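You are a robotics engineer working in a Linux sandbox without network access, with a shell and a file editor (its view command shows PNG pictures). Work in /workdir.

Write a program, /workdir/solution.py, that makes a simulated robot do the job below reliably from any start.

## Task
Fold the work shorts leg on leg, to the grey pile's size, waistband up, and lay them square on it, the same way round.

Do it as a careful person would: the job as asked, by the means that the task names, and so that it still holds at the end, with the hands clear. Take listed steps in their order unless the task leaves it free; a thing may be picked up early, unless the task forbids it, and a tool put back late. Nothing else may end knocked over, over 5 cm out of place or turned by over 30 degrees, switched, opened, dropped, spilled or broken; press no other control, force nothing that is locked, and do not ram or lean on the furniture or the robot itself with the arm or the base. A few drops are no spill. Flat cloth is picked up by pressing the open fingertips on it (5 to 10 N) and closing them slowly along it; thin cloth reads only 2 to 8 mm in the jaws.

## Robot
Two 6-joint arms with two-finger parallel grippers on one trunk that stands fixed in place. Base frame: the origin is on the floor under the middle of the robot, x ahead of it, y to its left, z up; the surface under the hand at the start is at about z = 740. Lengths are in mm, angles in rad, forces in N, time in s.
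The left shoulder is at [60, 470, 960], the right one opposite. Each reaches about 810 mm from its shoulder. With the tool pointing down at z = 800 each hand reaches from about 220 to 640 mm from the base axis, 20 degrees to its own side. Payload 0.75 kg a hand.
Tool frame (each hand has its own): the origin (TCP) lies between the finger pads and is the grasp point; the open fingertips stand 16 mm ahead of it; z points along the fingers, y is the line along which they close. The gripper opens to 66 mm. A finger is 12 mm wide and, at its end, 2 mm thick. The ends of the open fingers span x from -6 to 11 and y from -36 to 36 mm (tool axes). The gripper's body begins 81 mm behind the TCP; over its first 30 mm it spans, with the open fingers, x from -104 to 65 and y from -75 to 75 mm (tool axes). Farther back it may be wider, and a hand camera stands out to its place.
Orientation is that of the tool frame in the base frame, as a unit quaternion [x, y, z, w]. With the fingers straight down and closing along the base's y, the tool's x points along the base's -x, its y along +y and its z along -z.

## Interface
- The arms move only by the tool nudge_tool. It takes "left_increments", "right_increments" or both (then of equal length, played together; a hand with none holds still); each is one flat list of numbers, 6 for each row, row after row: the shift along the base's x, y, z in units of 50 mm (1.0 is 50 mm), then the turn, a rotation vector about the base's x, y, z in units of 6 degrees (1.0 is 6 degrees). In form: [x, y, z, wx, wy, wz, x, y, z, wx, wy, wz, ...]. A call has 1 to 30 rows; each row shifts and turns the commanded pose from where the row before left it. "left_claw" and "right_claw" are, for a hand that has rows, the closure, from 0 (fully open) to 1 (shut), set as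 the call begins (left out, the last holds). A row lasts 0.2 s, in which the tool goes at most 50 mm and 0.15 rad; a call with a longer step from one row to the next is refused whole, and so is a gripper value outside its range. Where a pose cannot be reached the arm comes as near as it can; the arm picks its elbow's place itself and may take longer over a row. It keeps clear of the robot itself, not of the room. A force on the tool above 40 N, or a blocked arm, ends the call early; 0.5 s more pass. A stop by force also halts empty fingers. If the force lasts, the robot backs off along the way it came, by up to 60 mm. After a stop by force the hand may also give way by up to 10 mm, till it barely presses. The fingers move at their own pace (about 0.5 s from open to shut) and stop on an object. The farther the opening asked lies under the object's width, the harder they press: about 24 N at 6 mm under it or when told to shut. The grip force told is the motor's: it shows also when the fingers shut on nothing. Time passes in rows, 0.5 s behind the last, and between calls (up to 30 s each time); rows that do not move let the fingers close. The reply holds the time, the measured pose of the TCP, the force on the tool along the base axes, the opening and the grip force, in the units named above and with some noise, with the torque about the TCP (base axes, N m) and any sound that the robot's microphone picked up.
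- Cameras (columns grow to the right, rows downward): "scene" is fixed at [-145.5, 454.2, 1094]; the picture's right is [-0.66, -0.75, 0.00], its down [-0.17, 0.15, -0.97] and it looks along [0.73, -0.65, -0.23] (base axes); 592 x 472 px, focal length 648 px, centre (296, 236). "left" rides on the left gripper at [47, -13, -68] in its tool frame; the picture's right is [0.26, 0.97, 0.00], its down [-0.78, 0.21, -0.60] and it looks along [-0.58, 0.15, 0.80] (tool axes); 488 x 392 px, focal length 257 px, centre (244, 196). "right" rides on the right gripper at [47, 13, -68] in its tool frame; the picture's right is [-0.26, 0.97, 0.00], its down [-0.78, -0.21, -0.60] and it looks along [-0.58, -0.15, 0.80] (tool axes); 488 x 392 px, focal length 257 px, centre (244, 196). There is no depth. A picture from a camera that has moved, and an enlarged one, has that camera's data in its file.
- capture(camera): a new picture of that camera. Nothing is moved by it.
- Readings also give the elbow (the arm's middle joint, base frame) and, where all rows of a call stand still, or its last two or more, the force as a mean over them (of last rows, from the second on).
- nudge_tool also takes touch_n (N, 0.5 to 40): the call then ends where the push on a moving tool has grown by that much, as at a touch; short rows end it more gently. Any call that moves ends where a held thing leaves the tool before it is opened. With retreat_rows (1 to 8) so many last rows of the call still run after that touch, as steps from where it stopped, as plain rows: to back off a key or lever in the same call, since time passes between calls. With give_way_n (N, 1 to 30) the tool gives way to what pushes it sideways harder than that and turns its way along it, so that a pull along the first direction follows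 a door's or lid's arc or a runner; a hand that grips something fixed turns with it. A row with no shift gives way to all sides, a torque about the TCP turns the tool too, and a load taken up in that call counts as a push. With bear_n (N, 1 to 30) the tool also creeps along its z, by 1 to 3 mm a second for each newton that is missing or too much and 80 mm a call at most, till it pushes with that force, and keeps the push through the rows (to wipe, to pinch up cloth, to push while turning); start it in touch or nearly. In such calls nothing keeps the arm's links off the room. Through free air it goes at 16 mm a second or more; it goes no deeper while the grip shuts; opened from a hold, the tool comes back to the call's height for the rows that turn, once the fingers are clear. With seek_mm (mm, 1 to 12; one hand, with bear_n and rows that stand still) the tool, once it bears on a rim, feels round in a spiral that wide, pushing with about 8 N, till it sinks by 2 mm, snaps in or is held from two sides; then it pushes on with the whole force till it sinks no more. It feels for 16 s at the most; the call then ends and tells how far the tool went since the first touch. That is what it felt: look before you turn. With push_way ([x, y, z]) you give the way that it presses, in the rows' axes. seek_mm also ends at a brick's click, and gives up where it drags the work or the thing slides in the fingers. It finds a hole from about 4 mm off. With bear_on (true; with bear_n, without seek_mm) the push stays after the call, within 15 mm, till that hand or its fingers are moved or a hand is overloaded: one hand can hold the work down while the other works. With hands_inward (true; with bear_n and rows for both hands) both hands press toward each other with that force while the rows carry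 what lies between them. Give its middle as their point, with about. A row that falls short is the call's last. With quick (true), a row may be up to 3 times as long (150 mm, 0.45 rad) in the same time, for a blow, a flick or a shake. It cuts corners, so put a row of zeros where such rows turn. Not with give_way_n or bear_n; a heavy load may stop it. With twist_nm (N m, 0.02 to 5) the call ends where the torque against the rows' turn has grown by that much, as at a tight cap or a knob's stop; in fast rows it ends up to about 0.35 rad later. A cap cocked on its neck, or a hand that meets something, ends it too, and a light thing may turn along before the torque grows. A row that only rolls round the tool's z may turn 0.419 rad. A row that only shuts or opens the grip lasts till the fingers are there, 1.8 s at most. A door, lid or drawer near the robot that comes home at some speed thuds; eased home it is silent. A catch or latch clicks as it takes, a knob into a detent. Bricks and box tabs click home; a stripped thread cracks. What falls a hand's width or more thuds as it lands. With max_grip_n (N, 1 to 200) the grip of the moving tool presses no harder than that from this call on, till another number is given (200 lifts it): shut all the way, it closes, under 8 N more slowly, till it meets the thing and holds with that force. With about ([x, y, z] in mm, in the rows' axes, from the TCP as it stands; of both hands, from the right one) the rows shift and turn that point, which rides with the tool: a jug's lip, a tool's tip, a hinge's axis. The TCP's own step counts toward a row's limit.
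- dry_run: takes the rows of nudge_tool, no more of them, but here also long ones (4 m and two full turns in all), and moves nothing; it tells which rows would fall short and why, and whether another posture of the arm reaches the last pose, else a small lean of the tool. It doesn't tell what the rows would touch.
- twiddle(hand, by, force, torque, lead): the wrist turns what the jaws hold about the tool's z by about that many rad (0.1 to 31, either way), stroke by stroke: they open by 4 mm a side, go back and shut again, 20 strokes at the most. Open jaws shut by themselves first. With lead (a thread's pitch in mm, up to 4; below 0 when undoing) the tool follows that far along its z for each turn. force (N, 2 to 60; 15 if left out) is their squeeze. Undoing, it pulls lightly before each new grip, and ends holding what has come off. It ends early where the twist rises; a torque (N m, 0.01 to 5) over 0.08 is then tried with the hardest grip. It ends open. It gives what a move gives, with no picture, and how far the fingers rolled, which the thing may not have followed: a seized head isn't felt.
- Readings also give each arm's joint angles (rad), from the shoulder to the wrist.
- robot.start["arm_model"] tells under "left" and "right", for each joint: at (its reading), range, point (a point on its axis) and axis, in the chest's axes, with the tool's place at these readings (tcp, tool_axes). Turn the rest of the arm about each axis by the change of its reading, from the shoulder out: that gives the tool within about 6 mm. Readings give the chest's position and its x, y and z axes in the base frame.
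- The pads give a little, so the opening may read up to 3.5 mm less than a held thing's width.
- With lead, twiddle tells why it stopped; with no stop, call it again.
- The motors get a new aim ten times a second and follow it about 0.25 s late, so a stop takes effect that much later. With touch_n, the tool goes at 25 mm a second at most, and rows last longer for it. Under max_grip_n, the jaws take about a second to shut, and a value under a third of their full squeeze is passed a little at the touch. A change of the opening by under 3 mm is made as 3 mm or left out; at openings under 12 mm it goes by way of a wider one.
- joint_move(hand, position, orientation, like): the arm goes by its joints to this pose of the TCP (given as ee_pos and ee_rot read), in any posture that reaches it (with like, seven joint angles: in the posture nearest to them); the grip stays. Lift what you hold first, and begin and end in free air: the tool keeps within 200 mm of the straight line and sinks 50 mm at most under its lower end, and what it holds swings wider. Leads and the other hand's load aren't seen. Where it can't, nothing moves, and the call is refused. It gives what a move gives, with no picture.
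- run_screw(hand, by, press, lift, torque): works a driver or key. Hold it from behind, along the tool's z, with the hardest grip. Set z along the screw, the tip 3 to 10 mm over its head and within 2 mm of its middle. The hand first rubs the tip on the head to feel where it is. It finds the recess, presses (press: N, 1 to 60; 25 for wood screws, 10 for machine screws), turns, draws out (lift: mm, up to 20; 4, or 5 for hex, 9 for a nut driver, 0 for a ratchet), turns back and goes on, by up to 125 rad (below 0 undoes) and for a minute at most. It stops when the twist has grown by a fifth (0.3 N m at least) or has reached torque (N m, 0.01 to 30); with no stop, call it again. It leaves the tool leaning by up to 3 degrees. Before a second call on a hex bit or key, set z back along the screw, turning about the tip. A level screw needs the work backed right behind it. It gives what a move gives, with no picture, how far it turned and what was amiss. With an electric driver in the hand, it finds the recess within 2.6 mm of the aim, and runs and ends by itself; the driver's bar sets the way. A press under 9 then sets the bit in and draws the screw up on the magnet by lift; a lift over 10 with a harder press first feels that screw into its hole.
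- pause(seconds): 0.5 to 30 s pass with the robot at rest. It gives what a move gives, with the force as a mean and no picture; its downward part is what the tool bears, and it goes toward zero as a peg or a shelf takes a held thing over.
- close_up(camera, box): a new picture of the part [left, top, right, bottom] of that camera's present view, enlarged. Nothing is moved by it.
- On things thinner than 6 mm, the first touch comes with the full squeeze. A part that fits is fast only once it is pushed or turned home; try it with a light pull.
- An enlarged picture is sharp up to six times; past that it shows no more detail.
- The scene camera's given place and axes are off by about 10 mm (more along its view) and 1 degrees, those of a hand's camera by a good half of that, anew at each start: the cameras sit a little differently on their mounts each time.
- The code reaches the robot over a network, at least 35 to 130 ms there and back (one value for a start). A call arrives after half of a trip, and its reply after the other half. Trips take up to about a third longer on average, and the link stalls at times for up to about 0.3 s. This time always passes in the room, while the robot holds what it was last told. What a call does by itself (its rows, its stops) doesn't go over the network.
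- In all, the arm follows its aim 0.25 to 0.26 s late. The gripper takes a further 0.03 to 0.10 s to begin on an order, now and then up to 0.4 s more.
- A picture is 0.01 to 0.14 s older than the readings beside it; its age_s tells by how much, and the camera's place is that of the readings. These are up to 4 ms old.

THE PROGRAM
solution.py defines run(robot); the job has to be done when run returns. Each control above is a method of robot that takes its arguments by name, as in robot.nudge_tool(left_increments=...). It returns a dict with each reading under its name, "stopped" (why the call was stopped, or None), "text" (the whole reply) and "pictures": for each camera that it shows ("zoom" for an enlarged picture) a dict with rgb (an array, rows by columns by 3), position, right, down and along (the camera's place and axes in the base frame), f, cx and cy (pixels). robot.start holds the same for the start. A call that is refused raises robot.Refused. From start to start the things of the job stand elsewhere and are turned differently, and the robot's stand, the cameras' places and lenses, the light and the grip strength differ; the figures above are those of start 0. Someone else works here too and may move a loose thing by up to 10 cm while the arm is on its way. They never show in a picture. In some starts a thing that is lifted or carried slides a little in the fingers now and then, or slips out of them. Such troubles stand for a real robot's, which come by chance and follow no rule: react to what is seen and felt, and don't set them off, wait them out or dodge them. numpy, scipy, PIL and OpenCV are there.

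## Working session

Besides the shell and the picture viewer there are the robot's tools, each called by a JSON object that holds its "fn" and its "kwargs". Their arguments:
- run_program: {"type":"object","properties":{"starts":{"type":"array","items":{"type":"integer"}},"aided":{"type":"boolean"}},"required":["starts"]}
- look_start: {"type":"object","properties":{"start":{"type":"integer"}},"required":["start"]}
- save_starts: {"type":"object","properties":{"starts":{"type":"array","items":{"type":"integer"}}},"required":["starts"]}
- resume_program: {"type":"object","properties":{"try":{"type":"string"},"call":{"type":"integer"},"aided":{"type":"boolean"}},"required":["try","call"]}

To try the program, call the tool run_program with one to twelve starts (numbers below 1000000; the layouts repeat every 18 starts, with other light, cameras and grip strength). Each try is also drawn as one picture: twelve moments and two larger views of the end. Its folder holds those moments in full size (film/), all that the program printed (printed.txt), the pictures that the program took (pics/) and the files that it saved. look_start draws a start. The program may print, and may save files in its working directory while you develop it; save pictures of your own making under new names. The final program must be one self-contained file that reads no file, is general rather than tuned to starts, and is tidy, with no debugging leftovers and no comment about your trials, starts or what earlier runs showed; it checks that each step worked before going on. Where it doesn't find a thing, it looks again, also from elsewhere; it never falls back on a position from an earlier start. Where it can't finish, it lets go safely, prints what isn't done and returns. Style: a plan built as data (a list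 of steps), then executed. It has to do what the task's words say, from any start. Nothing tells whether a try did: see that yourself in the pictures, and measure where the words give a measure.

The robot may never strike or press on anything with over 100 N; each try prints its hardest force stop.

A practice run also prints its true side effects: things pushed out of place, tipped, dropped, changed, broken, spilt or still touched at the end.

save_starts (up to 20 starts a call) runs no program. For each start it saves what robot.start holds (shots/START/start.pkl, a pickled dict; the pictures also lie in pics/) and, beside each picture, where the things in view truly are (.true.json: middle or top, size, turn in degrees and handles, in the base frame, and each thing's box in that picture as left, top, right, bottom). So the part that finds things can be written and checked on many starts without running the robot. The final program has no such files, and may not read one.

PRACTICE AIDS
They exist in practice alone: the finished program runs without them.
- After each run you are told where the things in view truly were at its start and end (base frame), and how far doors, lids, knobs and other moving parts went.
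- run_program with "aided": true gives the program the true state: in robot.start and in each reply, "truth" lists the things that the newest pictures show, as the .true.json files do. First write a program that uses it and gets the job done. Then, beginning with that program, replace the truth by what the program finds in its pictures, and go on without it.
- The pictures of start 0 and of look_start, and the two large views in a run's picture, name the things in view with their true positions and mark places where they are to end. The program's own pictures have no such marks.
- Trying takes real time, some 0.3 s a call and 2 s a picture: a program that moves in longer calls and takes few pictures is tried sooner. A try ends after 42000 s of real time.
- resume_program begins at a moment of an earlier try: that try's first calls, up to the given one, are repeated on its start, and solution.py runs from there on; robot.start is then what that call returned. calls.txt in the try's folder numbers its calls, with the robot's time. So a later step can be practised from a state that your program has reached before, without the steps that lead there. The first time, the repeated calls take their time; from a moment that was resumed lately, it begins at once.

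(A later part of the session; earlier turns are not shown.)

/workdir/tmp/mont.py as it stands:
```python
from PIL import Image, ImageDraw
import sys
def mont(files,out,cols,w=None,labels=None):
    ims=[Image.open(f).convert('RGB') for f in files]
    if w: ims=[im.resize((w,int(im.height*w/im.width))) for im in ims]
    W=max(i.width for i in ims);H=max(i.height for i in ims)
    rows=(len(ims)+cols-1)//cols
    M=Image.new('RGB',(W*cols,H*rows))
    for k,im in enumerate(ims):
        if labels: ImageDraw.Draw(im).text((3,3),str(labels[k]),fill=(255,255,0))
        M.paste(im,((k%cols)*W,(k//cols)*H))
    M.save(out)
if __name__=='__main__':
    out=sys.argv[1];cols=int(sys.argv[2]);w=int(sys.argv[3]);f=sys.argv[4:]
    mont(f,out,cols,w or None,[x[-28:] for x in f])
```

View /workdir/tmp/m1.png

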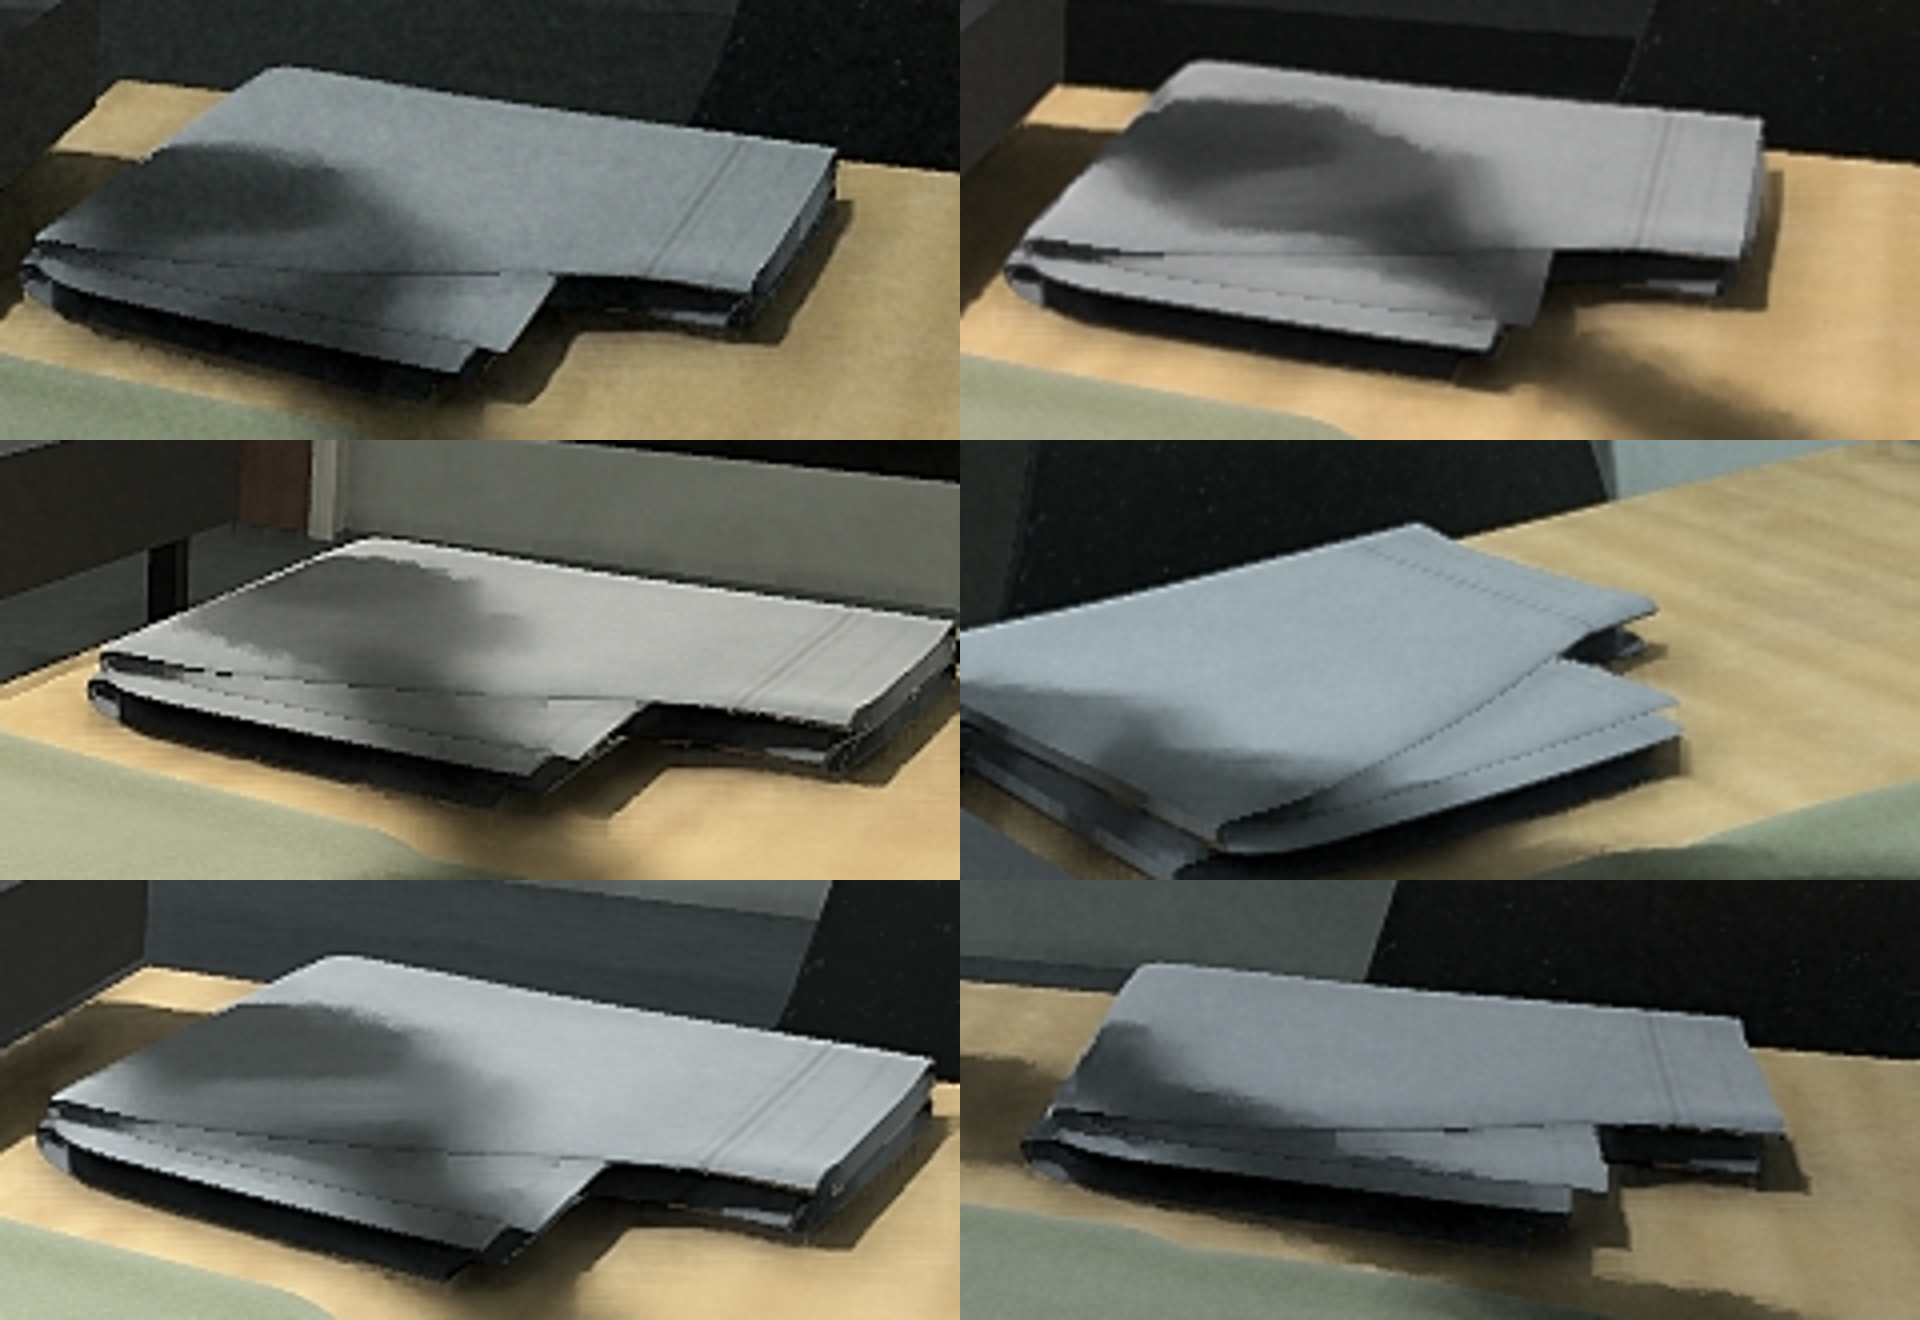

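View /workdir/runs/003_start4/pics/000_scene.png

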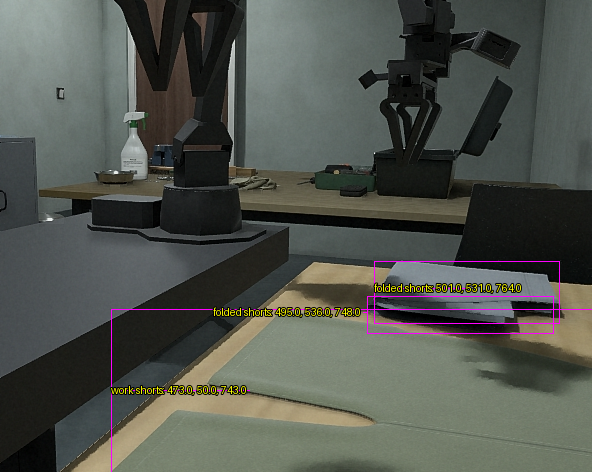

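```bash
cd /workdir; mkdir -p dev; cat > dev/base.py <<'E'
import numpy as np, cv2, pickle
from scipy.spatial.transform import Rotation as Rot, Slerp
np.set_printoptions(precision=1, suppress=True, linewidth=160)
TABLE=740.
SH={'left':np.array([60.,470,960]),'right':np.array([60.,-470,960])}
DOWN=Rot.from_quat([0,1,0,0])
def ori(yaw=0,tilt=0,az=None):
    """fingers down, turned by yaw (deg), then leaned so that they point by tilt toward azimuth az"""
    az=yaw if az is None else az
    a=np.radians(az)
    return Rot.from_rotvec(np.radians(tilt)*np.array([np.sin(a),-np.cos(a),0]))*Rot.from_euler('z',yaw,degrees=True)*DOWN
class Bot:
    def __init__(s,robot,verbose=True):
        s.r=robot; s.last=robot.start; s.v=verbose; s.n=0
        s.cmd={h:s.pose(h) for h in SH}
    def pose(s,h):
        return np.array(s.last[h+'_ee_pos'],float),Rot.from_quat(s.last[h+'_ee_rot'])
    def rows(s,h,ways,step,n=None):
        p,R=s.cmd[h]; out=[]
        for k,(q,Q) in enumerate(ways):
            m=n[k]
            d=(np.array(q,float)-p)/m; w=(Q*R.inv()).as_rotvec()/m
            out+=[list(d/50)+list(np.degrees(w)/6)]*m
            p,R=np.array(q,float),Q
        return out
    def go(s,step=40,turn=0.13,hold=0,claw=None,tag='',**kw):
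        ways={h:kw.pop(h) for h in SH if h in kw}
        ways={h:(w if isinstance(w,list) else [w]) for h,w in ways.items()}
        K=len(next(iter(ways.values()))); n=[1]*K
        for h,w in ways.items():
            p,R=s.cmd[h]
            for k,(q,Q) in enumerate(w):
                n[k]=max(n[k],int(np.ceil(np.linalg.norm(np.array(q)-p)/step)),int(np.ceil((Q*R.inv()).magnitude()/turn)))
                p,R=np.array(q,float),Q
        rows={h:s.rows(h,w,step,n)+[[0]*6]*hold for h,w in ways.items()}
        N=sum(n)+hold
        for i in range(0,N,30):
            a={h+'_increments':[float(x) for r in rows[h][i:i+30] for x in r] for h in rows}
            if claw is not None:
                for h in rows: a[h+'_claw']=claw[h] if isinstance(claw,dict) else claw
            s.last=s.r.nudge_tool(**a,**kw); s.n+=1
            if s.last['stopped']: break
        for h,w in ways.items(): s.cmd[h]=(np.array(w[-1][0],float),w[-1][1])
        s.show(ways,tag)
        if s.last['stopped']:
            for h in ways: s.cmd[h]=s.pose(h)
        return s.last
    def show(s,hs,tag=''):
        if not s.v: return
        for h in hs:
            p,R=s.pose(h); c,C=s.cmd[h]
            print(f"#{s.n} {tag} t={s.last['time']:.1f} {h} p={p} dp={p-c} dr={np.degrees((R*C.inv()).as_rotvec())} F={np.array(s.last[h+'_wrist_force'])} w={s.last[h+'_width']} g={s.last[h+'_gripper_force']}",s.last['stopped'] or '')
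    def cap(s,cam,name=None):
        r=s.r.capture(camera=cam); s.n+=1
        if name: pickle.dump(r,open(name+'.pkl','wb'))
        for t in r.get('truth',[]) or []:
            if isinstance(t,dict) and t.get('name')=='work shorts': print('   truth',{k:v for k,v in t.items() if k not in('box','name')})
        return r['pictures'][cam]
E
cat > dev/e1.py <<'E'
def run(robot):
    b=Bot(robot)
    print(robot.start.get('truth'))
    b.go(left=([330,200,1150],ori(0,-20)),right=([330,-200,1150],ori(0,-20)))
    print(b.last['text'], b.last['pictures'].keys())
    b.go(left=b.cmd['left'],right=b.cmd['right'],hold=2)
    b.cap('left','a1');b.cap('right','a2')
    b.go(left=([400,500,1120],ori(0,-20)),right=([350,-50,1150],ori(0,-10)),claw=1)
    b.cap('left','a3');b.cap('right','a4')
    b.go(left=([400,500,950],ori(0,-30)),right=([350,-200,1000],ori(0,-40)),claw=0)
    b.cap('left','a5');b.cap('right','a6')
    print(robot.dry_run(left_increments=[8,0,-3,0,0,0])['text'])
E
cat dev/base.py dev/e1.py > solution.py
```

```text
(no output)
```

{"fn": "run_program", "kwargs": {"starts": [4], "aided": true}}

```text
start 4: the program ran to its end; ended at 7 s after 11 calls; force stops 0; side effects: none; picture: runs/004_start4/film.png
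truly, at the start (base frame, mm): work shorts middle [473.0, 50.0, 743.0], its own corners (two of the hem, then the upper outer ends) [[235.0, -267.0, 746.0], [235.0, 367.0, 746.0], [715.0, 248.0, 747.0], [714.0, -145.0, 750.0]], the middle of its top edge [715.0, 50.0, 743.0], 100% lying open; folded shorts middle [501.0, 531.0, 764.0], turned -90.0 degrees; folded shorts middle [495.0, 536.0, 748.0], turned -92.0 degrees; scrap tray middle [330.0, -370.0, 756.0], turned -90.0 degrees
truly, at the end (base frame, mm): work shorts middle [473.0, 50.0, 743.0], its own corners (two of the hem, then the upper outer ends) [[235.0, -267.0, 746.0], [235.0, 367.0, 746.0], [715.0, 248.0, 747.0], [714.0, -145.0, 750.0]], the middle of its top edge [715.0, 50.0, 743.0], 100% lying open; scrap tray middle [330.0, -370.0, 756.0], turned -90.0 degrees; worn gear middle [355.0, -510.0, 782.0], turned -90.0 degrees; ratchet cover middle [355.0, -523.0, 780.0], turned -90.0 degrees; folded shorts middle [501.0, 531.0, 764.0], turned -90.0 degrees; folded shorts middle [495.0, 536.0, 748.0], turned -92.0 degrees
.0, -145.0, 750.0], [715.0, 248.0, 747.0], [235.0, 367.0, 746.0]], 'top_z': 757.0, 'own_corners': [[235.0, -267.0, 746.0], [235.0, 367.0, 746.0], [715.0, 248.0, 747.0], [714.0, -145.0, 750.0]], 'lies_open': 1.0, 'neck': [715.0, 50.0, 743.0]}
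   truth {'centre': [473.0, 50.0, 743.0], 'corners': [[235.0, -267.0, 746.0], [714.0, -145.0, 750.0], [715.0, 248.0, 747.0], [235.0, 367.0, 746.0]], 'top_z': 757.0, 'own_corners': [[235.0, -267.0, 746.0], [235.0, 367.0, 746.0], [715.0, 248.0, 747.0], [714.0, -145.0, 750.0]], 'lies_open': 1.0, 'neck': [715.0, 50.0, 743.0]}
#5  t=4.3 left p=[ 354.5  273.3 1133.5] dp=[ -45.5 -226.7   13.5] dr=[ 0.4 -0.3  0.3] F=[ 4.3 -2.4  1.6] w=0.0 g=20.9 
#5  t=4.3 right p=[ 329.7 -164.2 1145.6] dp=[ -20.3 -114.2   -4.4] dr=[ 0.6  6.7 -0.2] F=[-1.5 -1.9 -1.3] w=0.0 g=20.2 
   truth {'centre': [473.0, 50.0, 743.0], 'corners': [[235.0, -267.0, 746.0], [714.0, -145.0, 750.0], [715.0, 248.0, 747.0], [235.0, 367.0, 746.0]], 'top_z': 757.0, 'own_corners': [[235.0, -267.0, 746.0], [235.0, 367.0, 746.0], [715.0, 248.0, 747.0], [714.0, -145.0, 750.0]], 'lies_open': 1.0, 'neck': [715.0, 50.0, 743.0]}
   truth {'centre': [473.0, 50.0, 743.0], 'corners': [[235.0, -267.0, 746.0], [714.0, -145.0, 750.0], [715.0, 248.0, 747.0], [235.0, 367.0, 746.0]], 'top_z': 757.0, 'own_corners': [[235.0, -267.0, 746.0], [235.0, 367.0, 746.0], [715.0, 248.0, 747.0], [714.0, -145.0, 750.0]], 'lies_open': 1.0, 'neck': [715.0, 50.0, 743.0]}
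#8  t=6.2 left p=[351.6 275.6 974.3] dp=[ -48.4 -224.4   24.3] dr=[-0.3 -1.5  0.3] F=[ 0.2 -0.2  1.4] w=65.6 g=0.2 
#8  t=6.2 right p=[ 330.3 -316.1 1003. ] dp=[ -19.7 -116.1    3. ] dr=[ 0.8  6.2 -1.1] F=[0.5 0.3 0. ] w=65.6 g=0.1 
   truth {'centre': [473.0, 50.0, 743.0], 'corners': [[235.0, -267.0, 746.0], [714.0, -145.0, 750.0], [715.0, 248.0, 747.0], [235.0, 367.0, 746.0]], 'top_z': 757.0, 'own_corners': [[235.0, -267.0, 746.0], [235.0, 367.0, 746.0], [715.0, 248.0, 747.0], [714.0, -145.0, 750.0]], 'lies_open': 1.0, 'neck': [715.0, 50.0, 743.0]}
   truth {'centre': [473.0, 50.0, 743.0], 'corners': [[235.0, -267.0, 746.0], [714.0, -145.0, 750.0], [715.0, 248.0, 747.0], [235.0, 367.0, 746.0]], 'top_z': 757.0, 'own_corners': [[235.0, -267.0, 746.0], [235.0, 367.0, 746.0], [715.0, 248.0, 747.0], [714.0, -145.0, 750.0]], 'lies_open': 1.0, 'neck': [715.0, 50.0, 743.0]}
left hand would fall short: row 1 (row 1: joint 5 at its end (1 is at the shoulder); short by 242.0 mm and 0.0 rad; no clear posture reaches the last pose from here)
```

```bash
cd /workdir; ls -R runs/004_start4 | head -60; grep -v truth runs/004_start4/printed.txt | cut -c1-400 | head -60; cat runs/004_start4/calls.txt | cut -c1-200
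```

```text
runs/004_start4:
a1.pkl
a2.pkl
a3.pkl
a4.pkl
a5.pkl
a6.pkl
calls.txt
film
film.png
pics
printed.txt
solution.py

runs/004_start4/film:
00_0s.png
01_0s.png
02_0s.png
03_6s.png
04_6s.png
05_6s.png
06_6s.png
07_6s.png
08_6s.png
09_7s.png
10_7s.png
11_7s.png

runs/004_start4/pics:
000_left.json
000_left.png
000_right.json
000_right.png
000_scene.json
000_scene.png
003_left.json
003_left.png
004_right.json
004_right.png
006_left.json
006_left.png
007_right.json
007_right.png
010_left.json
010_left.png
011_right.json
011_right.png
[{'name': 'work shorts', 'centre': [473.0, 50.0, 743.0], 'corners': [[235.0, -267.0, 746.0], [714.0, -145.0, 750.0], [715.0, 248.0, 747.0], [235.0, 367.0, 746.0]], 'top_z': 757.0, 'own_corners': [[235.0, -267.0, 746.0], [235.0, 367.0, 746.0], [715.0, 248.0, 747.0], [714.0, -145.0, 750.0]], 'lies_open': 1.0, 'neck': [715.0, 50.0, 743.0]}, {'name': 'folded shorts', 'centre': [501.0, 531.0, 764.0], '
#1  t=1.6 left p=[ 333.8  200.4 1145.6] dp=[ 3.8  0.4 -4.4] dr=[ 0.1 -1.2  0.3] F=[-3.1  2.6 -3.1] w=65.9 g=0.0 
#1  t=1.6 right p=[ 328.7 -191.1 1147.1] dp=[-1.3  8.9 -2.9] dr=[ 0.3 -1.2 -0.8] F=[-4.3 -2.7 -2.7] w=65.9 g=0.1 
time: 1.6
left_ee_pos: [333.8, 200.4, 1145.6]
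left_ee_rot: [-0.003, 0.987, 0.0, -0.163]
left_wrist_force: [-3.1, 2.6, -3.1]
left_moment: [0.0, -0.1, 0.02]
left_width: 65.9
left_gripper_force: 0.0
left_joint angles: [0.672, 0.328, 0.0, 0.869, 0.25, 2.19, 0.799]
left_elbow: [180.1, 375.0, 1224.9]
left hand out of reach, approached as far as the arm can: row 5 (row 5: joint 5 at its end (1 is at the shoulder); short by 8.0 mm and 0.017 rad)
right_ee_pos: [328.7, -191.1, 1147.1]
right_ee_rot: [0.006, 0.987, 0.004, -0.163]
right_wrist_force: [-4.3, -2.7, -2.7]
right_moment: [0.03, -0.11, -0.07]
right_width: 65.9
right_gripper_force: 0.1
right_joint angles: [0.695, 0.335, 0.0, 0.85, 0.264, 2.189, 0.833]
right_elbow: [179.2, -371.1, 1224.0]
right hand out of reach, approached as far as the arm can: row 5 (row 5: joint 5 at its end (1 is at the shoulder); short by 10.0 mm and 0.017 rad)
left joints allow a turn about the tool's z of: [3.84, -2.269]
right joints allow a turn about the tool's z of: [2.094, -3.84]
chest position: [0.0, -0.1, 960.0]
chest axes: [[1.0, 0.0, 0.0], [0.0, 1.0, 0.0], [0.0, 0.0, 1.0]] dict_keys([])
#2  t=2.7 left p=[ 333.7  200.2 1145.9] dp=[ 3.7  0.2 -4.1] dr=[ 0.  -1.2  0.2] F=[-3.9  3.  -3.3] w=65.9 g=0.1 
#2  t=2.7 right p=[ 328.5 -191.  1147.3] dp=[-1.5  9.  -2.7] dr=[ 0.4 -1.2 -0.6] F=[-2.6 -2.8 -3.7] w=65.9 g=0.1 
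#5  t=4.3 left p=[ 354.5  273.3 1133.5] dp=[ -45.5 -226.7   13.5] dr=[ 0.4 -0.3  0.3] F=[ 4.3 -2.4  1.6] w=0.0 g=20.9 
#5  t=4.3 right p=[ 329.7 -164.2 1145.6] dp=[ -20.3 -114.2   -4.4] dr=[ 0.6  6.7 -0.2] F=[-1.5 -1.9 -1.3] w=0.0 g=20.2 
#8  t=6.2 left p=[351.6 275.6 974.3] dp=[ -48.4 -224.4   24.3] dr=[-0.3 -1.5  0.3] F=[ 0.2 -0.2  1.4] w=65.6 g=0.2 
#8  t=6.2 right p=[ 330.3 -316.1 1003. ] dp=[ -19.7 -116.1    3. ] dr=[ 0.8  6.2 -1.1] F=[0.5 0.3 0. ] w=65.6 g=0.1 
left hand would fall short: row 1 (row 1: joint 5 at its end (1 is at the shoulder); short by 242.0 mm and 0.0 rad; no clear posture reaches the last pose from here)
1 1.6 s nudge_tool
2 2.7 s nudge_tool
3 2.8 s capture
4 2.9 s capture
5 4.3 s nudge_tool
6 4.4 s capture
7 4.5 s capture
8 6.2 s nudge_tool
9 6.3 s capture
10 6.4 s capture
11 6.5 s dry_run
```

View /workdir/runs/004_start4/film.png

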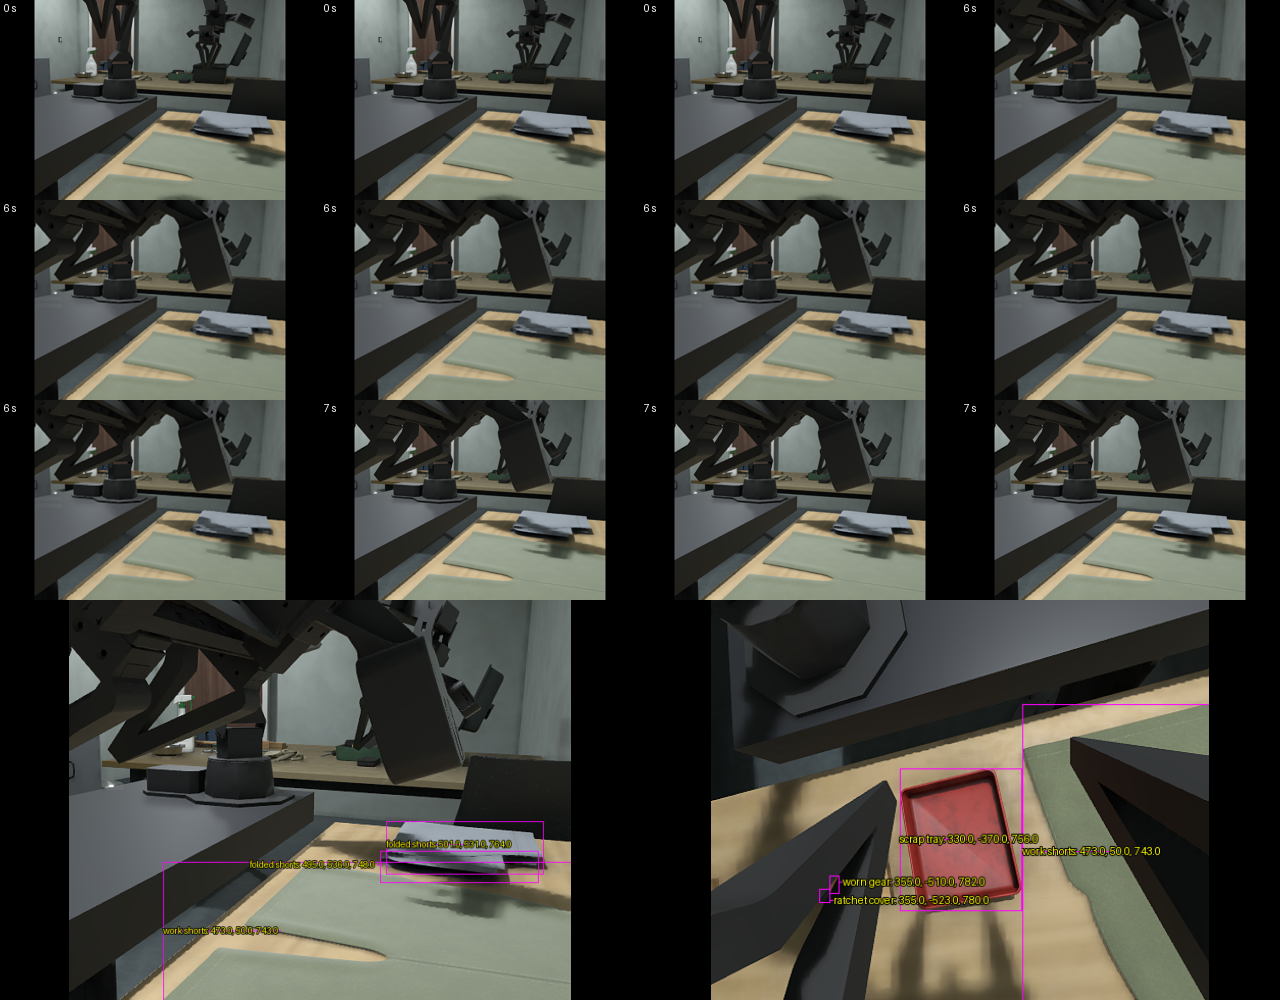

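```bash
cd /workdir; cat >> dev/base.py <<'E'
L1,L2,L3,BEND=305.9,300.,200.,0.1974
def ik(h,p,R):
    """waist azimuth, shoulder, elbow, forearm roll, wrist pitch, wrist roll; None if out of reach"""
    M=R.as_matrix(); w=np.array(p,float)-L3*M[:,2]-SH[h]
    az=np.arctan2(w[1],w[0]); r=np.hypot(w[0],w[1]); d=np.hypot(r,w[2])
    if d>L1+L2-1e-6 or d<50: return None
    el=np.arctan2(w[2],r)
    a1=el+np.arccos((L1**2+d*d-L2**2)/(2*L1*d)); a2=el-np.arccos((L2**2+d*d-L1**2)/(2*L2*d))
    q1=np.pi/2-a1-BEND; q3=np.pi/2-a2-q1
    F=Rot.from_euler('ZY',[az,-a2]).as_matrix()
    T=F.T@np.c_[M[:,2],M[:,1],-M[:,0]]
    q5=np.arccos(np.clip(T[0,0],-1,1)); q4=np.arctan2(T[1,0],-T[2,0]); q6=np.arctan2(T[0,1],T[0,2])
    return np.array([az,q1,q3,q4,q5,q6]),d
def okpose(h,p,R,dmax=590):
    s=ik(h,p,R)
    if s is None: return False
    q,d=s
    return d<dmax and -1.7<q[1]<1.17 and 0.1<q[2]<3.0 and 0.15<q[4]<2.13 and abs(q[5])<2.98 and abs(q[3])<2.9
def azim(h,p): return np.degrees(np.arctan2(p[1]-SH[h][1],p[0]-SH[h][0]))
def camof(h,p,R):
    s=-1 if h=='left' else 1
    return np.array(p)+R.apply([47,13*s,-68]),R.apply([-0.577,-0.15*s,0.802])
E
cat > tmp/t.py <<'E'
import sys; sys.path.insert(0,'dev')
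from base import *
np.set_printoptions(precision=3)
for f in ['runs/004_start4/a1.pkl','runs/004_start4/a6.pkl']:
    r=pickle.load(open(f,'rb'))
    for h in SH: print(h,ik(h,r[h+'_ee_pos'],Rot.from_quat(r[h+'_ee_rot'])),r[h+'_joint angles'])
# reach at table level against lean
for t in [0,10,20,30,40,50,60,70,80]:
    for z in (756,850,1000,1100,1250):
        rs=[r for r in range(100,820,5) if okpose('left',[60+r,470,z],ori(0,t),598)]
        print(t,z,(rs[0],rs[-1]) if rs else None,end='  ')
    print()
E
python3 tmp/t.py; python3 tmp/mont.py tmp/m1.png 3 0 runs/004_start4/pics/00[3-9]*.png runs/004_start4/pics/01*.png
```

```text
Traceback (most recent call last):
  File "/workdir/tmp/t.py", line 6, in <module>
    for h in SH: print(h,ik(h,r[h+'_ee_pos'],Rot.from_quat(r[h+'_ee_rot'])),r[h+'_joint angles'])
                              ~^^^^^^^^^^^^^
KeyError: 'left_ee_pos'
```

View /workdir/tmp/m1.png

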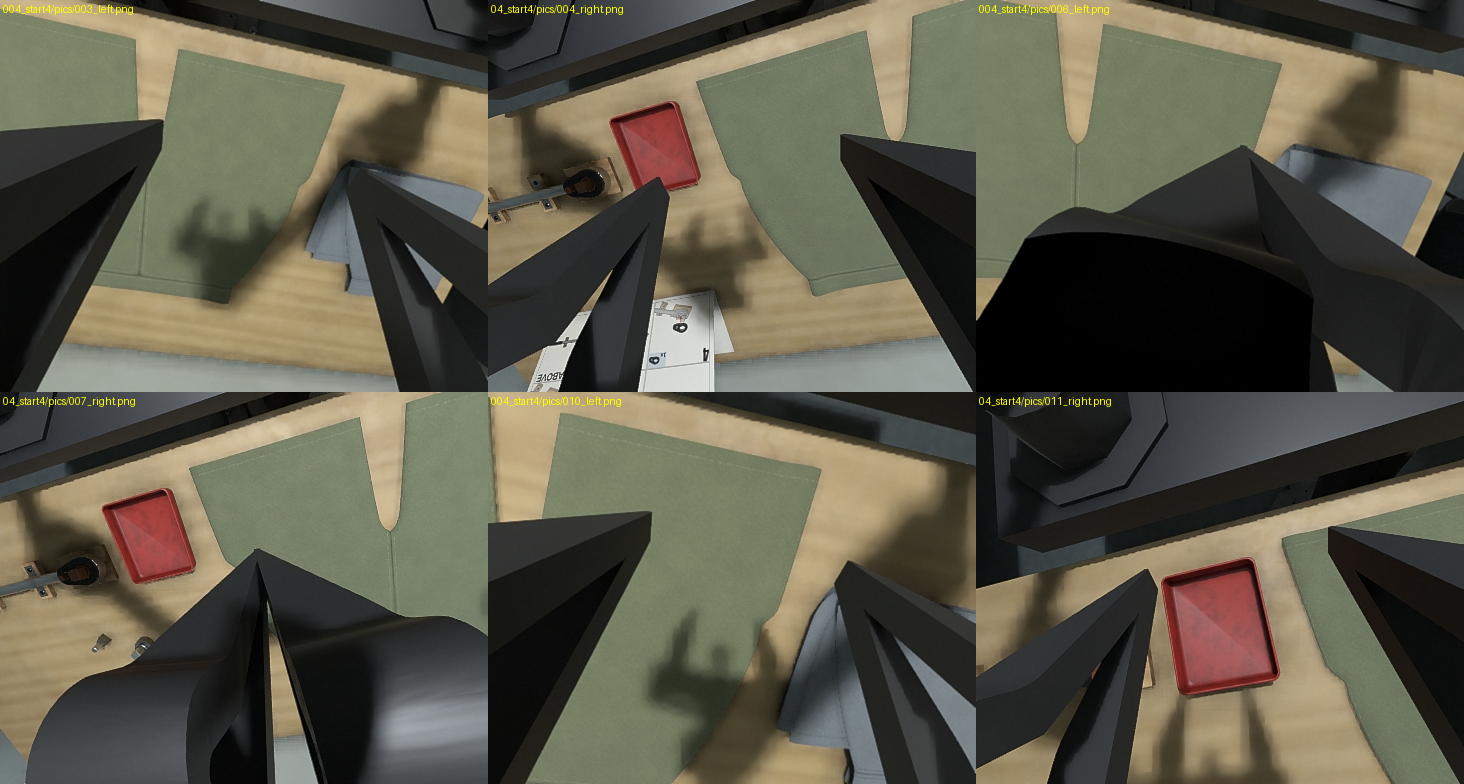

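```bash
cd /workdir; cat > tmp/t.py <<'E'
import sys; sys.path.insert(0,'dev')
from base import *
np.set_printoptions(precision=3)
r=pickle.load(open('runs/004_start4/a1.pkl','rb')); print(r.keys(), r['text'])
r=pickle.load(open('shots/4/start.pkl','rb'))
for h in SH: print(h,ik(h,r[h+'_ee_pos'],Rot.from_quat(r[h+'_ee_rot'])),r[h+'_joint angles'])
print(ik('left',[333.8, 200.4, 1145.6],Rot.from_quat([-0.003, 0.987, 0.0, -0.163])),[0.672, 0.328, 0.0, 0.869, 0.25, 2.19, 0.799])
print(ik('right',[328.7, -191.1, 1147.1],Rot.from_quat([0.006, 0.987, 0.004, -0.163])),[0.695, 0.335, 0.0, 0.85, 0.264, 2.189, 0.833])
for t in [0,10,20,30,40,50,60,70,80]:
    for z in (756,850,1000,1100,1250):
        rs=[r for r in range(100,820,5) if okpose('left',[60+r,470,z],ori(0,t),598)]
        print(t,z,(rs[0],rs[-1]) if rs else None,end='  ')
    print()
E
python3 tmp/t.py
```

```text
dict_keys(['stopped', 'text', 'taken', 'truth', 'pictures']) taken
left (array([-0.545,  0.246,  1.472,  0.001,  1.438, -0.543]), np.float64(487.00907553407916)) [0.545, 0.248, 0.0, 1.471, 0.0, 1.438, 0.541]
right (array([ 1.069,  0.361,  1.08 , -0.001,  1.714,  1.067]), np.float64(547.903932603727)) [1.07, 0.361, 0.0, 1.08, 0.0, 1.712, 1.066]
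(array([-0.673,  0.328,  0.867, -0.25 ,  2.191, -0.8  ]), np.float64(572.2793206567435)) [0.672, 0.328, 0.0, 0.869, 0.25, 2.19, 0.799]
(array([0.694, 0.334, 0.851, 0.265, 2.189, 0.835]), np.float64(573.8532152039804)) [0.695, 0.335, 0.0, 0.85, 0.264, 2.189, 0.833]
0 756 (135, 590)  0 850 (100, 590)  0 1000 (100, 545)  0 1100 (100, 490)  0 1250 None  
10 756 (260, 625)  10 850 (100, 625)  10 1000 (100, 580)  10 1100 (100, 525)  10 1250 (150, 365)  
20 756 (395, 655)  20 850 (135, 660)  20 1000 (100, 620)  20 1100 (100, 565)  20 1250 (100, 425)  
30 756 (520, 680)  30 850 (185, 690)  30 1000 (100, 655)  30 1100 (100, 605)  30 1250 (100, 475)  
40 756 (625, 705)  40 850 (545, 720)  40 1000 (130, 690)  40 1100 (130, 645)  40 1250 (130, 530)  
50 756 (705, 715)  50 850 (665, 745)  50 1000 (155, 725)  50 1100 (155, 685)  50 1250 (155, 580)  
60 756 None  60 850 (745, 760)  60 1000 (175, 750)  60 1100 (175, 720)  60 1250 (175, 625)  
70 756 None  70 850 None  70 1000 (190, 775)  70 1100 (190, 745)  70 1250 (190, 665)  
80 756 None  80 850 None  80 1000 None  80 1100 (200, 765)  80 1250 (200, 695)  
```

```bash
cd /workdir; cat >> dev/base.py <<'E'
def toplane(pic,uv,z):
    uv=np.atleast_2d(np.array(uv,float))
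    d=np.outer((uv[:,0]-pic['cx'])/pic['f'],pic['right'])+np.outer((uv[:,1]-pic['cy'])/pic['f'],pic['down'])+pic['along']
    return pic['position']+d*((z-pic['position'][2])/d[:,2])[:,None]
def topix(pic,P):
    d=np.atleast_2d(np.array(P,float))-pic['position']; a=d@pic['along']
    return np.c_[pic['cx']+pic['f']*(d@pic['right'])/a,pic['cy']+pic['f']*(d@pic['down'])/a]
def viewpose(h,cam,look,spin=None):
    """tool pose with the camera at cam looking at look; the spin is searched"""
    s=-1 if h=='left' else 1
    a=np.array([-0.577,-0.15*s,0.802]);a/=np.linalg.norm(a); r=np.array([-0.26*s,0.966,0]); r-=a*(a@r); r/=np.linalg.norm(r)
    Ct=np.c_[r,np.cross(a,r),a]
    v=np.array(look,float)-cam; v/=np.linalg.norm(v); out=[]
    for sp in ([spin] if spin is not None else range(-180,180,10)):
        d=np.array([np.cos(np.radians(sp)),np.sin(np.radians(sp)),0]); d-=v*(v@d); d/=np.linalg.norm(d)
        R=Rot.from_matrix(np.c_[np.cross(d,v),d,v]@Ct.T); p=np.array(cam)-R.apply([47,13*s,-68])
        if okpose(h,p,R) or spin is not None: out.append((sp,p,R,ik(h,p,R)))
    return out
E
cat > tmp/t.py <<'E'
import sys; sys.path.insert(0,'dev')
from base import *
p=pickle.load(open('shots/4/start.pkl','rb'))['pictures']['scene']
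for z in (820,833,850): print(z,toplane(p,[(289,227),(0,372)],z))
print(toplane(p,[(315,262),(65,470)],740))
print(topix(p,[[235,367,746],[150,650,833],[150,650,790]]))
p=pickle.load(open('runs/004_start4/a1.pkl','rb'))['pictures']['left']
print(toplane(p,[(344,86),(179,49),(135,40),(228,303),(100,345),(380,372),(300,180)],743))
p=pickle.load(open('runs/004_start4/a2.pkl','rb'))['pictures']['right']
print(toplane(p,[(209,82),(378,31),(326,295),(409,141)],743))
for cam in ([400,100,1250],[400,200,1250],[400,450,1250],[450,450,1150],[450,450,1300]):
    print(cam)
    for sp,p,R,(q,d) in viewpose('left',np.array(cam,float),[cam[0],cam[1],740]):
        if sp%30==0: print('  ',sp,p,np.degrees(q),round(d))
E
python3 tmp/t.py
```

```text
820 [[ 153.9  727.4  820. ]
 [ 133.4 -101.1  820. ]]
833 [[ 176.5  646.8  833. ]
 [ 157.3 -128.9  833. ]]
850 [[ 206.1  541.3  850. ]
 [ 188.6 -165.3  850. ]]
[[ 198.4  772.4  740. ]
 [ 191.2 -102.2  740. ]]
[[276.5 313.1]
 [276.3 226.3]
 [276.4 248.1]]
[[216.6 390.2 743. ]
 [235.5  99.6 743. ]
 [241.3  30.6 743. ]
 [715.  294.7 743. ]
 [883.   30.7 743. ]
 [865.5 755.9 743. ]
 [400.3 366.7 743. ]]
[[ 234.6 -261.   743. ]
 [ 234.1   21.7  743. ]
 [ 715.2 -135.9  743. ]
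 [ 419.    56.   743. ]]
[400, 100, 1250]
   -180 [ 401.4   99.2 1166.3] [-59.   17.7  52.9  30.6  88.4 140.9] 566
   90 [ 399.2   98.6 1166.3] [ -36.6   15.6   56.1  -28.9   85.3 -115.1] 560
   120 [ 400.1   98.4 1166.3] [ -43.6    7.5   67.6  -10.6   69.8 -148.1] 534
[400, 200, 1250]
   -180 [ 401.4  199.2 1166.3] [-50.6  -0.6  77.8  27.8  78.7 144.8] 507
   -150 [ 401.6  200.1 1166.3] [-54.1  11.4  62.2  37.   99.4 119.4] 547
   60 [ 398.6  199.1 1166.3] [-22.8  18.1  52.4 -39.  110.  -81.5] 567
   90 [ 399.2  198.6 1166.3] [ -24.1    4.1   72.   -33.1   87.7 -102.6] 523
   120 [ 400.1  198.4 1166.3] [ -30.8   -4.9   82.8  -18.2   70.2 -134.6] 492
[400, 450, 1250]
   -180 [ 401.4  449.2 1166.3] [  -5.1  -24.3  101.1    3.1   66.8 -170.4] 429
   -150 [ 401.6  450.1 1166.3] [-18.3 -19.3  97.   27.   77.3 146.5] 444
   -120 [ 401.4  450.9 1166.3] [-23.5  -8.9  87.2  36.5  95.4 117.1] 478
   -90 [ 400.8  451.4 1166.3] [-22.1   2.9  73.5  37.3 113.7  95.2] 519
   90 [ 399.2  448.6 1166.3] [ 16.1   0.3  76.8 -37.5 110.1 -70.1] 510
   120 [ 400.1  448.4 1166.3] [ 16.3 -11.5  89.8 -35.5  91.6 -93. ] 469
   150 [ 400.9  448.6 1166.3] [   9.3  -21.    98.5  -23.3   74.1 -125. ] 439
[450, 450, 1150]
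   -180 [ 451.4  449.2 1066.3] [  -4.2  -15.9  113.2    3.1   46.2 -170.7] 382
   -150 [ 451.6  450.1 1066.3] [-15.3 -11.1 108.6  29.6  58.5 139.3] 400
   -120 [ 451.4  450.9 1066.3] [-20.2  -1.   97.5  36.8  78.7 108.8] 442
   -90 [ 450.8  451.4 1066.3] [-19.5  10.6  82.7  34.8  98.6  87.2] 492
   -60 [ 449.9  451.6 1066.3] [-15.2  21.4  66.8  28.2 116.5  66.9] 536
   60 [ 448.6  449.1 1066.3] [ 10.4  19.5  69.8 -29.5 113.6 -41.2] 529
   90 [ 449.2  448.6 1066.3] [ 14.1   8.3  85.7 -35.5  95.3 -61.3] 483
   120 [ 450.1  448.4 1066.3] [ 13.9  -3.2 100.1 -36.5  75.2 -84. ] 433
   150 [ 450.9  448.6 1066.3] [   7.7  -12.6  110.1  -26.6   55.3 -117.3] 395
[450, 450, 1300]
   -180 [ 451.4  449.2 1216.3] [  -4.2  -12.4   80.7    2.3   75.2 -169.1] 498
   -150 [ 451.6  450.1 1216.3] [-15.3  -7.6  75.7  25.   84.6 153.4] 513
   -120 [ 451.4  450.9 1216.3] [-20.2   3.5  62.7  37.1 103.2 126.9] 546
   90 [ 449.2  448.6 1216.3] [ 14.1  15.8  45.4 -42.4 121.1 -82.9] 579
   120 [ 450.1  448.4 1216.3] [  13.9    1.    65.8  -35.6   99.6 -101.5] 539
   150 [ 450.9  448.6 1216.3] [   7.7   -9.1   77.3  -21.8   82.  -130.1] 508
```

```bash
cd /workdir; cat > dev/e2.py <<'E'
def truth(r):
    for t in r.get('truth',[]) or []:
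        if t['name']=='work shorts': return t
def pinch(b,h,p,R,force=7,z0=TABLE):
    p=np.array([p[0],p[1],z0+16])
    b.go(**{h:(p+[0,0,60],R)},claw=0,tag='above')
    b.go(**{h:(p+[0,0,18],R)},step=20,tag='near')
    b.go(**{h:b.cmd[h]},hold=8,bear_n=force,tag='bear'); print(b.last['text'][-300:])
    b.cap(h)
    b.go(**{h:b.cmd[h]},hold=7,bear_n=force,claw=1,max_grip_n=60,tag='shut')
    b.cmd[h]=(b.pose(h)[0],R)
def run(robot):
    b=Bot(robot)
    b.go(right=([330,-100,950],ori(60,20)))
    R=ori(0,0)
    pinch(b,'left',[280,310],R)
    b.cap('left'); b.cap('scene')
    b.go(left=(b.cmd['left'][0]+[0,0,50],R),step=15,tag='lift')
    b.cap('left'); b.cap('scene')
    b.go(left=([280,250,900],R),step=25,tag='lift')
    b.cap('scene');b.cap('right')
    b.go(right=([330,-250,1000],ori(60,20)))
    b.go(left=([280,80,1000],R),step=25,tag='lift')
    b.cap('scene');b.cap('right')
    b.go(left=([280,-60,860],R),step=25,tag='lift')
    b.cap('scene');b.cap('right')
    b.go(left=([280,-130,780],ori(0,20,-70)),step=25,tag='lift')
    b.go(left=b.cmd['left'],claw=0,hold=3)
    b.go(left=([300,100,1000],R))
    b.cap('scene');b.cap('right');b.cap('left')
E
cat dev/base.py dev/e2.py > solution.py
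```

```text
(no output)
```

{"fn": "run_program", "kwargs": {"starts": [4], "aided": true}}

```text
start 4: the program ran to its end; ended at 25 s after 27 calls; force stops 0; side effects: none; picture: runs/005_start4/film.png
truly, at the start (base frame, mm): work shorts middle [473.0, 50.0, 743.0], its own corners (two of the hem, then the upper outer ends) [[235.0, -267.0, 746.0], [235.0, 367.0, 746.0], [715.0, 248.0, 747.0], [714.0, -145.0, 750.0]], the middle of its top edge [715.0, 50.0, 743.0], 100% lying open; folded shorts middle [501.0, 531.0, 764.0], turned -90.0 degrees; folded shorts middle [495.0, 536.0, 748.0], turned -92.0 degrees; scrap tray middle [330.0, -370.0, 756.0], turned -90.0 degrees
truly, at the end (base frame, mm): work shorts middle [473.0, 50.0, 742.0], its own corners (two of the hem, then the upper outer ends) [[234.0, -265.0, 744.0], [235.0, 368.0, 744.0], [715.0, 249.0, 745.0], [714.0, -146.0, 749.0]], the middle of its top edge [715.0, 50.0, 743.0], 100% lying open
0, 249.0, 745.0], [714.0, -146.0, 749.0]], 'lies_open': 1.0, 'neck': [715.0, 50.0, 743.0]}
   truth {'centre': [473.0, 50.0, 742.0], 'corners': [[235.0, -268.0, 744.0], [714.0, -146.0, 749.0], [715.0, 249.0, 745.0], [235.0, 368.0, 744.0]], 'top_z': 756.0, 'own_corners': [[235.0, -268.0, 744.0], [235.0, 368.0, 744.0], [715.0, 249.0, 745.0], [714.0, -146.0, 749.0]], 'lies_open': 1.0, 'neck': [715.0, 50.0, 743.0]}
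#19 lift t=19.5 left p=[281.3 -57.  854.4] dp=[ 1.3  3.  -5.6] dr=[ 0.5 -0.3 -0.1] F=[-1.9  5.5 -0.6] w=0.0 g=21.1 
   truth {'centre': [473.0, 50.0, 742.0], 'corners': [[235.0, -268.0, 744.0], [714.0, -146.0, 749.0], [715.0, 249.0, 745.0], [235.0, 368.0, 744.0]], 'top_z': 756.0, 'own_corners': [[235.0, -268.0, 744.0], [235.0, 368.0, 744.0], [715.0, 249.0, 745.0], [714.0, -146.0, 749.0]], 'lies_open': 1.0, 'neck': [715.0, 50.0, 743.0]}
   truth {'centre': [473.0, 50.0, 742.0], 'corners': [[235.0, -268.0, 744.0], [714.0, -146.0, 749.0], [715.0, 249.0, 745.0], [235.0, 368.0, 744.0]], 'top_z': 756.0, 'own_corners': [[235.0, -268.0, 744.0], [235.0, 368.0, 744.0], [715.0, 249.0, 745.0], [714.0, -146.0, 749.0]], 'lies_open': 1.0, 'neck': [715.0, 50.0, 743.0]}
#22 lift t=21.2 left p=[ 281.4 -127.5  776.6] dp=[ 1.4  2.5 -3.4] dr=[ 0.2 -0.5  0.4] F=[ 0.5 -0.3  0.4] w=0.0 g=21.3 
#23  t=23.0 left p=[ 280.7 -126.   773.2] dp=[ 0.7  4.  -6.8] dr=[ 0.5 -0.3  0.4] F=[-1.1  5.1  1.2] w=65.6 g=0.1 
#24  t=25.1 left p=[299.5  95.8 986.5] dp=[ -0.5  -4.2 -13.5] dr=[ 0.5 -0.2 -0.1] F=[ 1.3 -4.   0.8] w=65.6 g=0.0 
   truth {'centre': [473.0, 50.0, 742.0], 'corners': [[234.0, -265.0, 744.0], [714.0, -146.0, 749.0], [715.0, 249.0, 745.0], [235.0, 368.0, 744.0]], 'top_z': 756.0, 'own_corners': [[234.0, -265.0, 744.0], [235.0, 368.0, 744.0], [715.0, 249.0, 745.0], [714.0, -146.0, 749.0]], 'lies_open': 1.0, 'neck': [715.0, 50.0, 743.0]}
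   truth {'centre': [473.0, 50.0, 742.0], 'corners': [[234.0, -265.0, 744.0], [714.0, -146.0, 749.0], [715.0, 249.0, 745.0], [235.0, 368.0, 744.0]], 'top_z': 756.0, 'own_corners': [[234.0, -265.0, 744.0], [235.0, 368.0, 744.0], [715.0, 249.0, 745.0], [714.0, -146.0, 749.0]], 'lies_open': 1.0, 'neck': [715.0, 50.0, 743.0]}
   truth {'centre': [473.0, 50.0, 742.0], 'corners': [[234.0, -265.0, 744.0], [714.0, -146.0, 749.0], [715.0, 249.0, 745.0], [235.0, 368.0, 744.0]], 'top_z': 756.0, 'own_corners': [[234.0, -265.0, 744.0], [235.0, 368.0, 744.0], [715.0, 249.0, 745.0], [714.0, -146.0, 749.0]], 'lies_open': 1.0, 'neck': [715.0, 50.0, 743.0]}
```

```bash
cd /workdir; d=$(ls -d runs/* | tail -1); cut -c1-260 $d/printed.txt | grep -v "^   truth"; python3 tmp/mont.py tmp/m1.png 4 480 $(ls $d/pics/*.png | grep -v 000_)
```

```text
#1  t=2.4 right p=[ 329.8 -102.   944.7] dp=[-0.2 -2.  -5.3] dr=[-0.8  1.8  0.4] F=[ 4.1  3.8 -0.6] w=65.9 g=0.0 
#2 above t=4.1 left p=[282.3 310.8 823.3] dp=[2.3 0.8 7.3] dr=[-0.2 -0.6  0.1] F=[-0.1  0.1  0.9] w=65.9 g=0.1 
#3 near t=5.3 left p=[280.4 310.4 781.7] dp=[0.4 0.4 7.7] dr=[-0.2 -0.7  0.1] F=[ 0.1 -0.6  1.7] w=65.9 g=0.1 
#4 bear t=7.6 left p=[279.8 309.8 763.8] dp=[ -0.2  -0.2 -10.2] dr=[-0.2 -0.6  0.1] F=[ 0.1 -0.2  1.1] w=65.9 g=0.0 
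: 65.9
right_gripper_force: 0.0
right_joint angles: [0.911, 0.187, 0.0, 1.756, 0.086, 0.883, -0.185]
right_elbow: [130.0, -380.1, 1244.0]
left joints allow a turn about the tool's z of: [3.665, -2.443]
chest position: [0.0, -0.1, 960.0]
chest axes: [[1.0, 0.0, 0.0], [0.0, 1.0, 0.0], [0.0, 0.0, 1.0]]
#6 shut t=10.3 left p=[279.6 310.5 758.2] dp=[ -0.4   0.5 -15.8] dr=[-0.6 -0.7 -0.1] F=[-0.4 -0.2  7.8] w=0.0 g=20.7 
#9 lift t=11.8 left p=[274.6 313.7 801.8] dp=[-5.   3.2 -6.4] dr=[ 0.3  0.3 -0.1] F=[-0.5 -0.2 -2.1] w=0.0 g=20.9 
#12 lift t=13.5 left p=[278.2 253.8 891.8] dp=[-1.8  3.8 -8.2] dr=[ 0.5  0.3 -0.1] F=[ 0.2 -0.8 -2.6] w=0.0 g=21.1 
#15  t=15.0 right p=[ 331.2 -248.  1000.2] dp=[1.2 2.  0.2] dr=[0.3 1.4 0.3] F=[2.6 1.7 0.3] w=65.9 g=0.0 
#16 lift t=17.2 left p=[280.7  82.3 996.3] dp=[ 0.7  2.3 -3.7] dr=[ 0.1 -0.3 -0.2] F=[-1.6  2.8 -0.9] w=0.0 g=21.6 
#19 lift t=19.5 left p=[281.3 -57.  854.4] dp=[ 1.3  3.  -5.6] dr=[ 0.5 -0.3 -0.1] F=[-1.9  5.5 -0.6] w=0.0 g=21.1 
#22 lift t=21.2 left p=[ 281.4 -127.5  776.6] dp=[ 1.4  2.5 -3.4] dr=[ 0.2 -0.5  0.4] F=[ 0.5 -0.3  0.4] w=0.0 g=21.3 
#23  t=23.0 left p=[ 280.7 -126.   773.2] dp=[ 0.7  4.  -6.8] dr=[ 0.5 -0.3  0.4] F=[-1.1  5.1  1.2] w=65.6 g=0.1 
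#24  t=25.1 left p=[299.5  95.8 986.5] dp=[ -0.5  -4.2 -13.5] dr=[ 0.5 -0.2 -0.1] F=[ 1.3 -4.   0.8] w=65.6 g=0.0 
```

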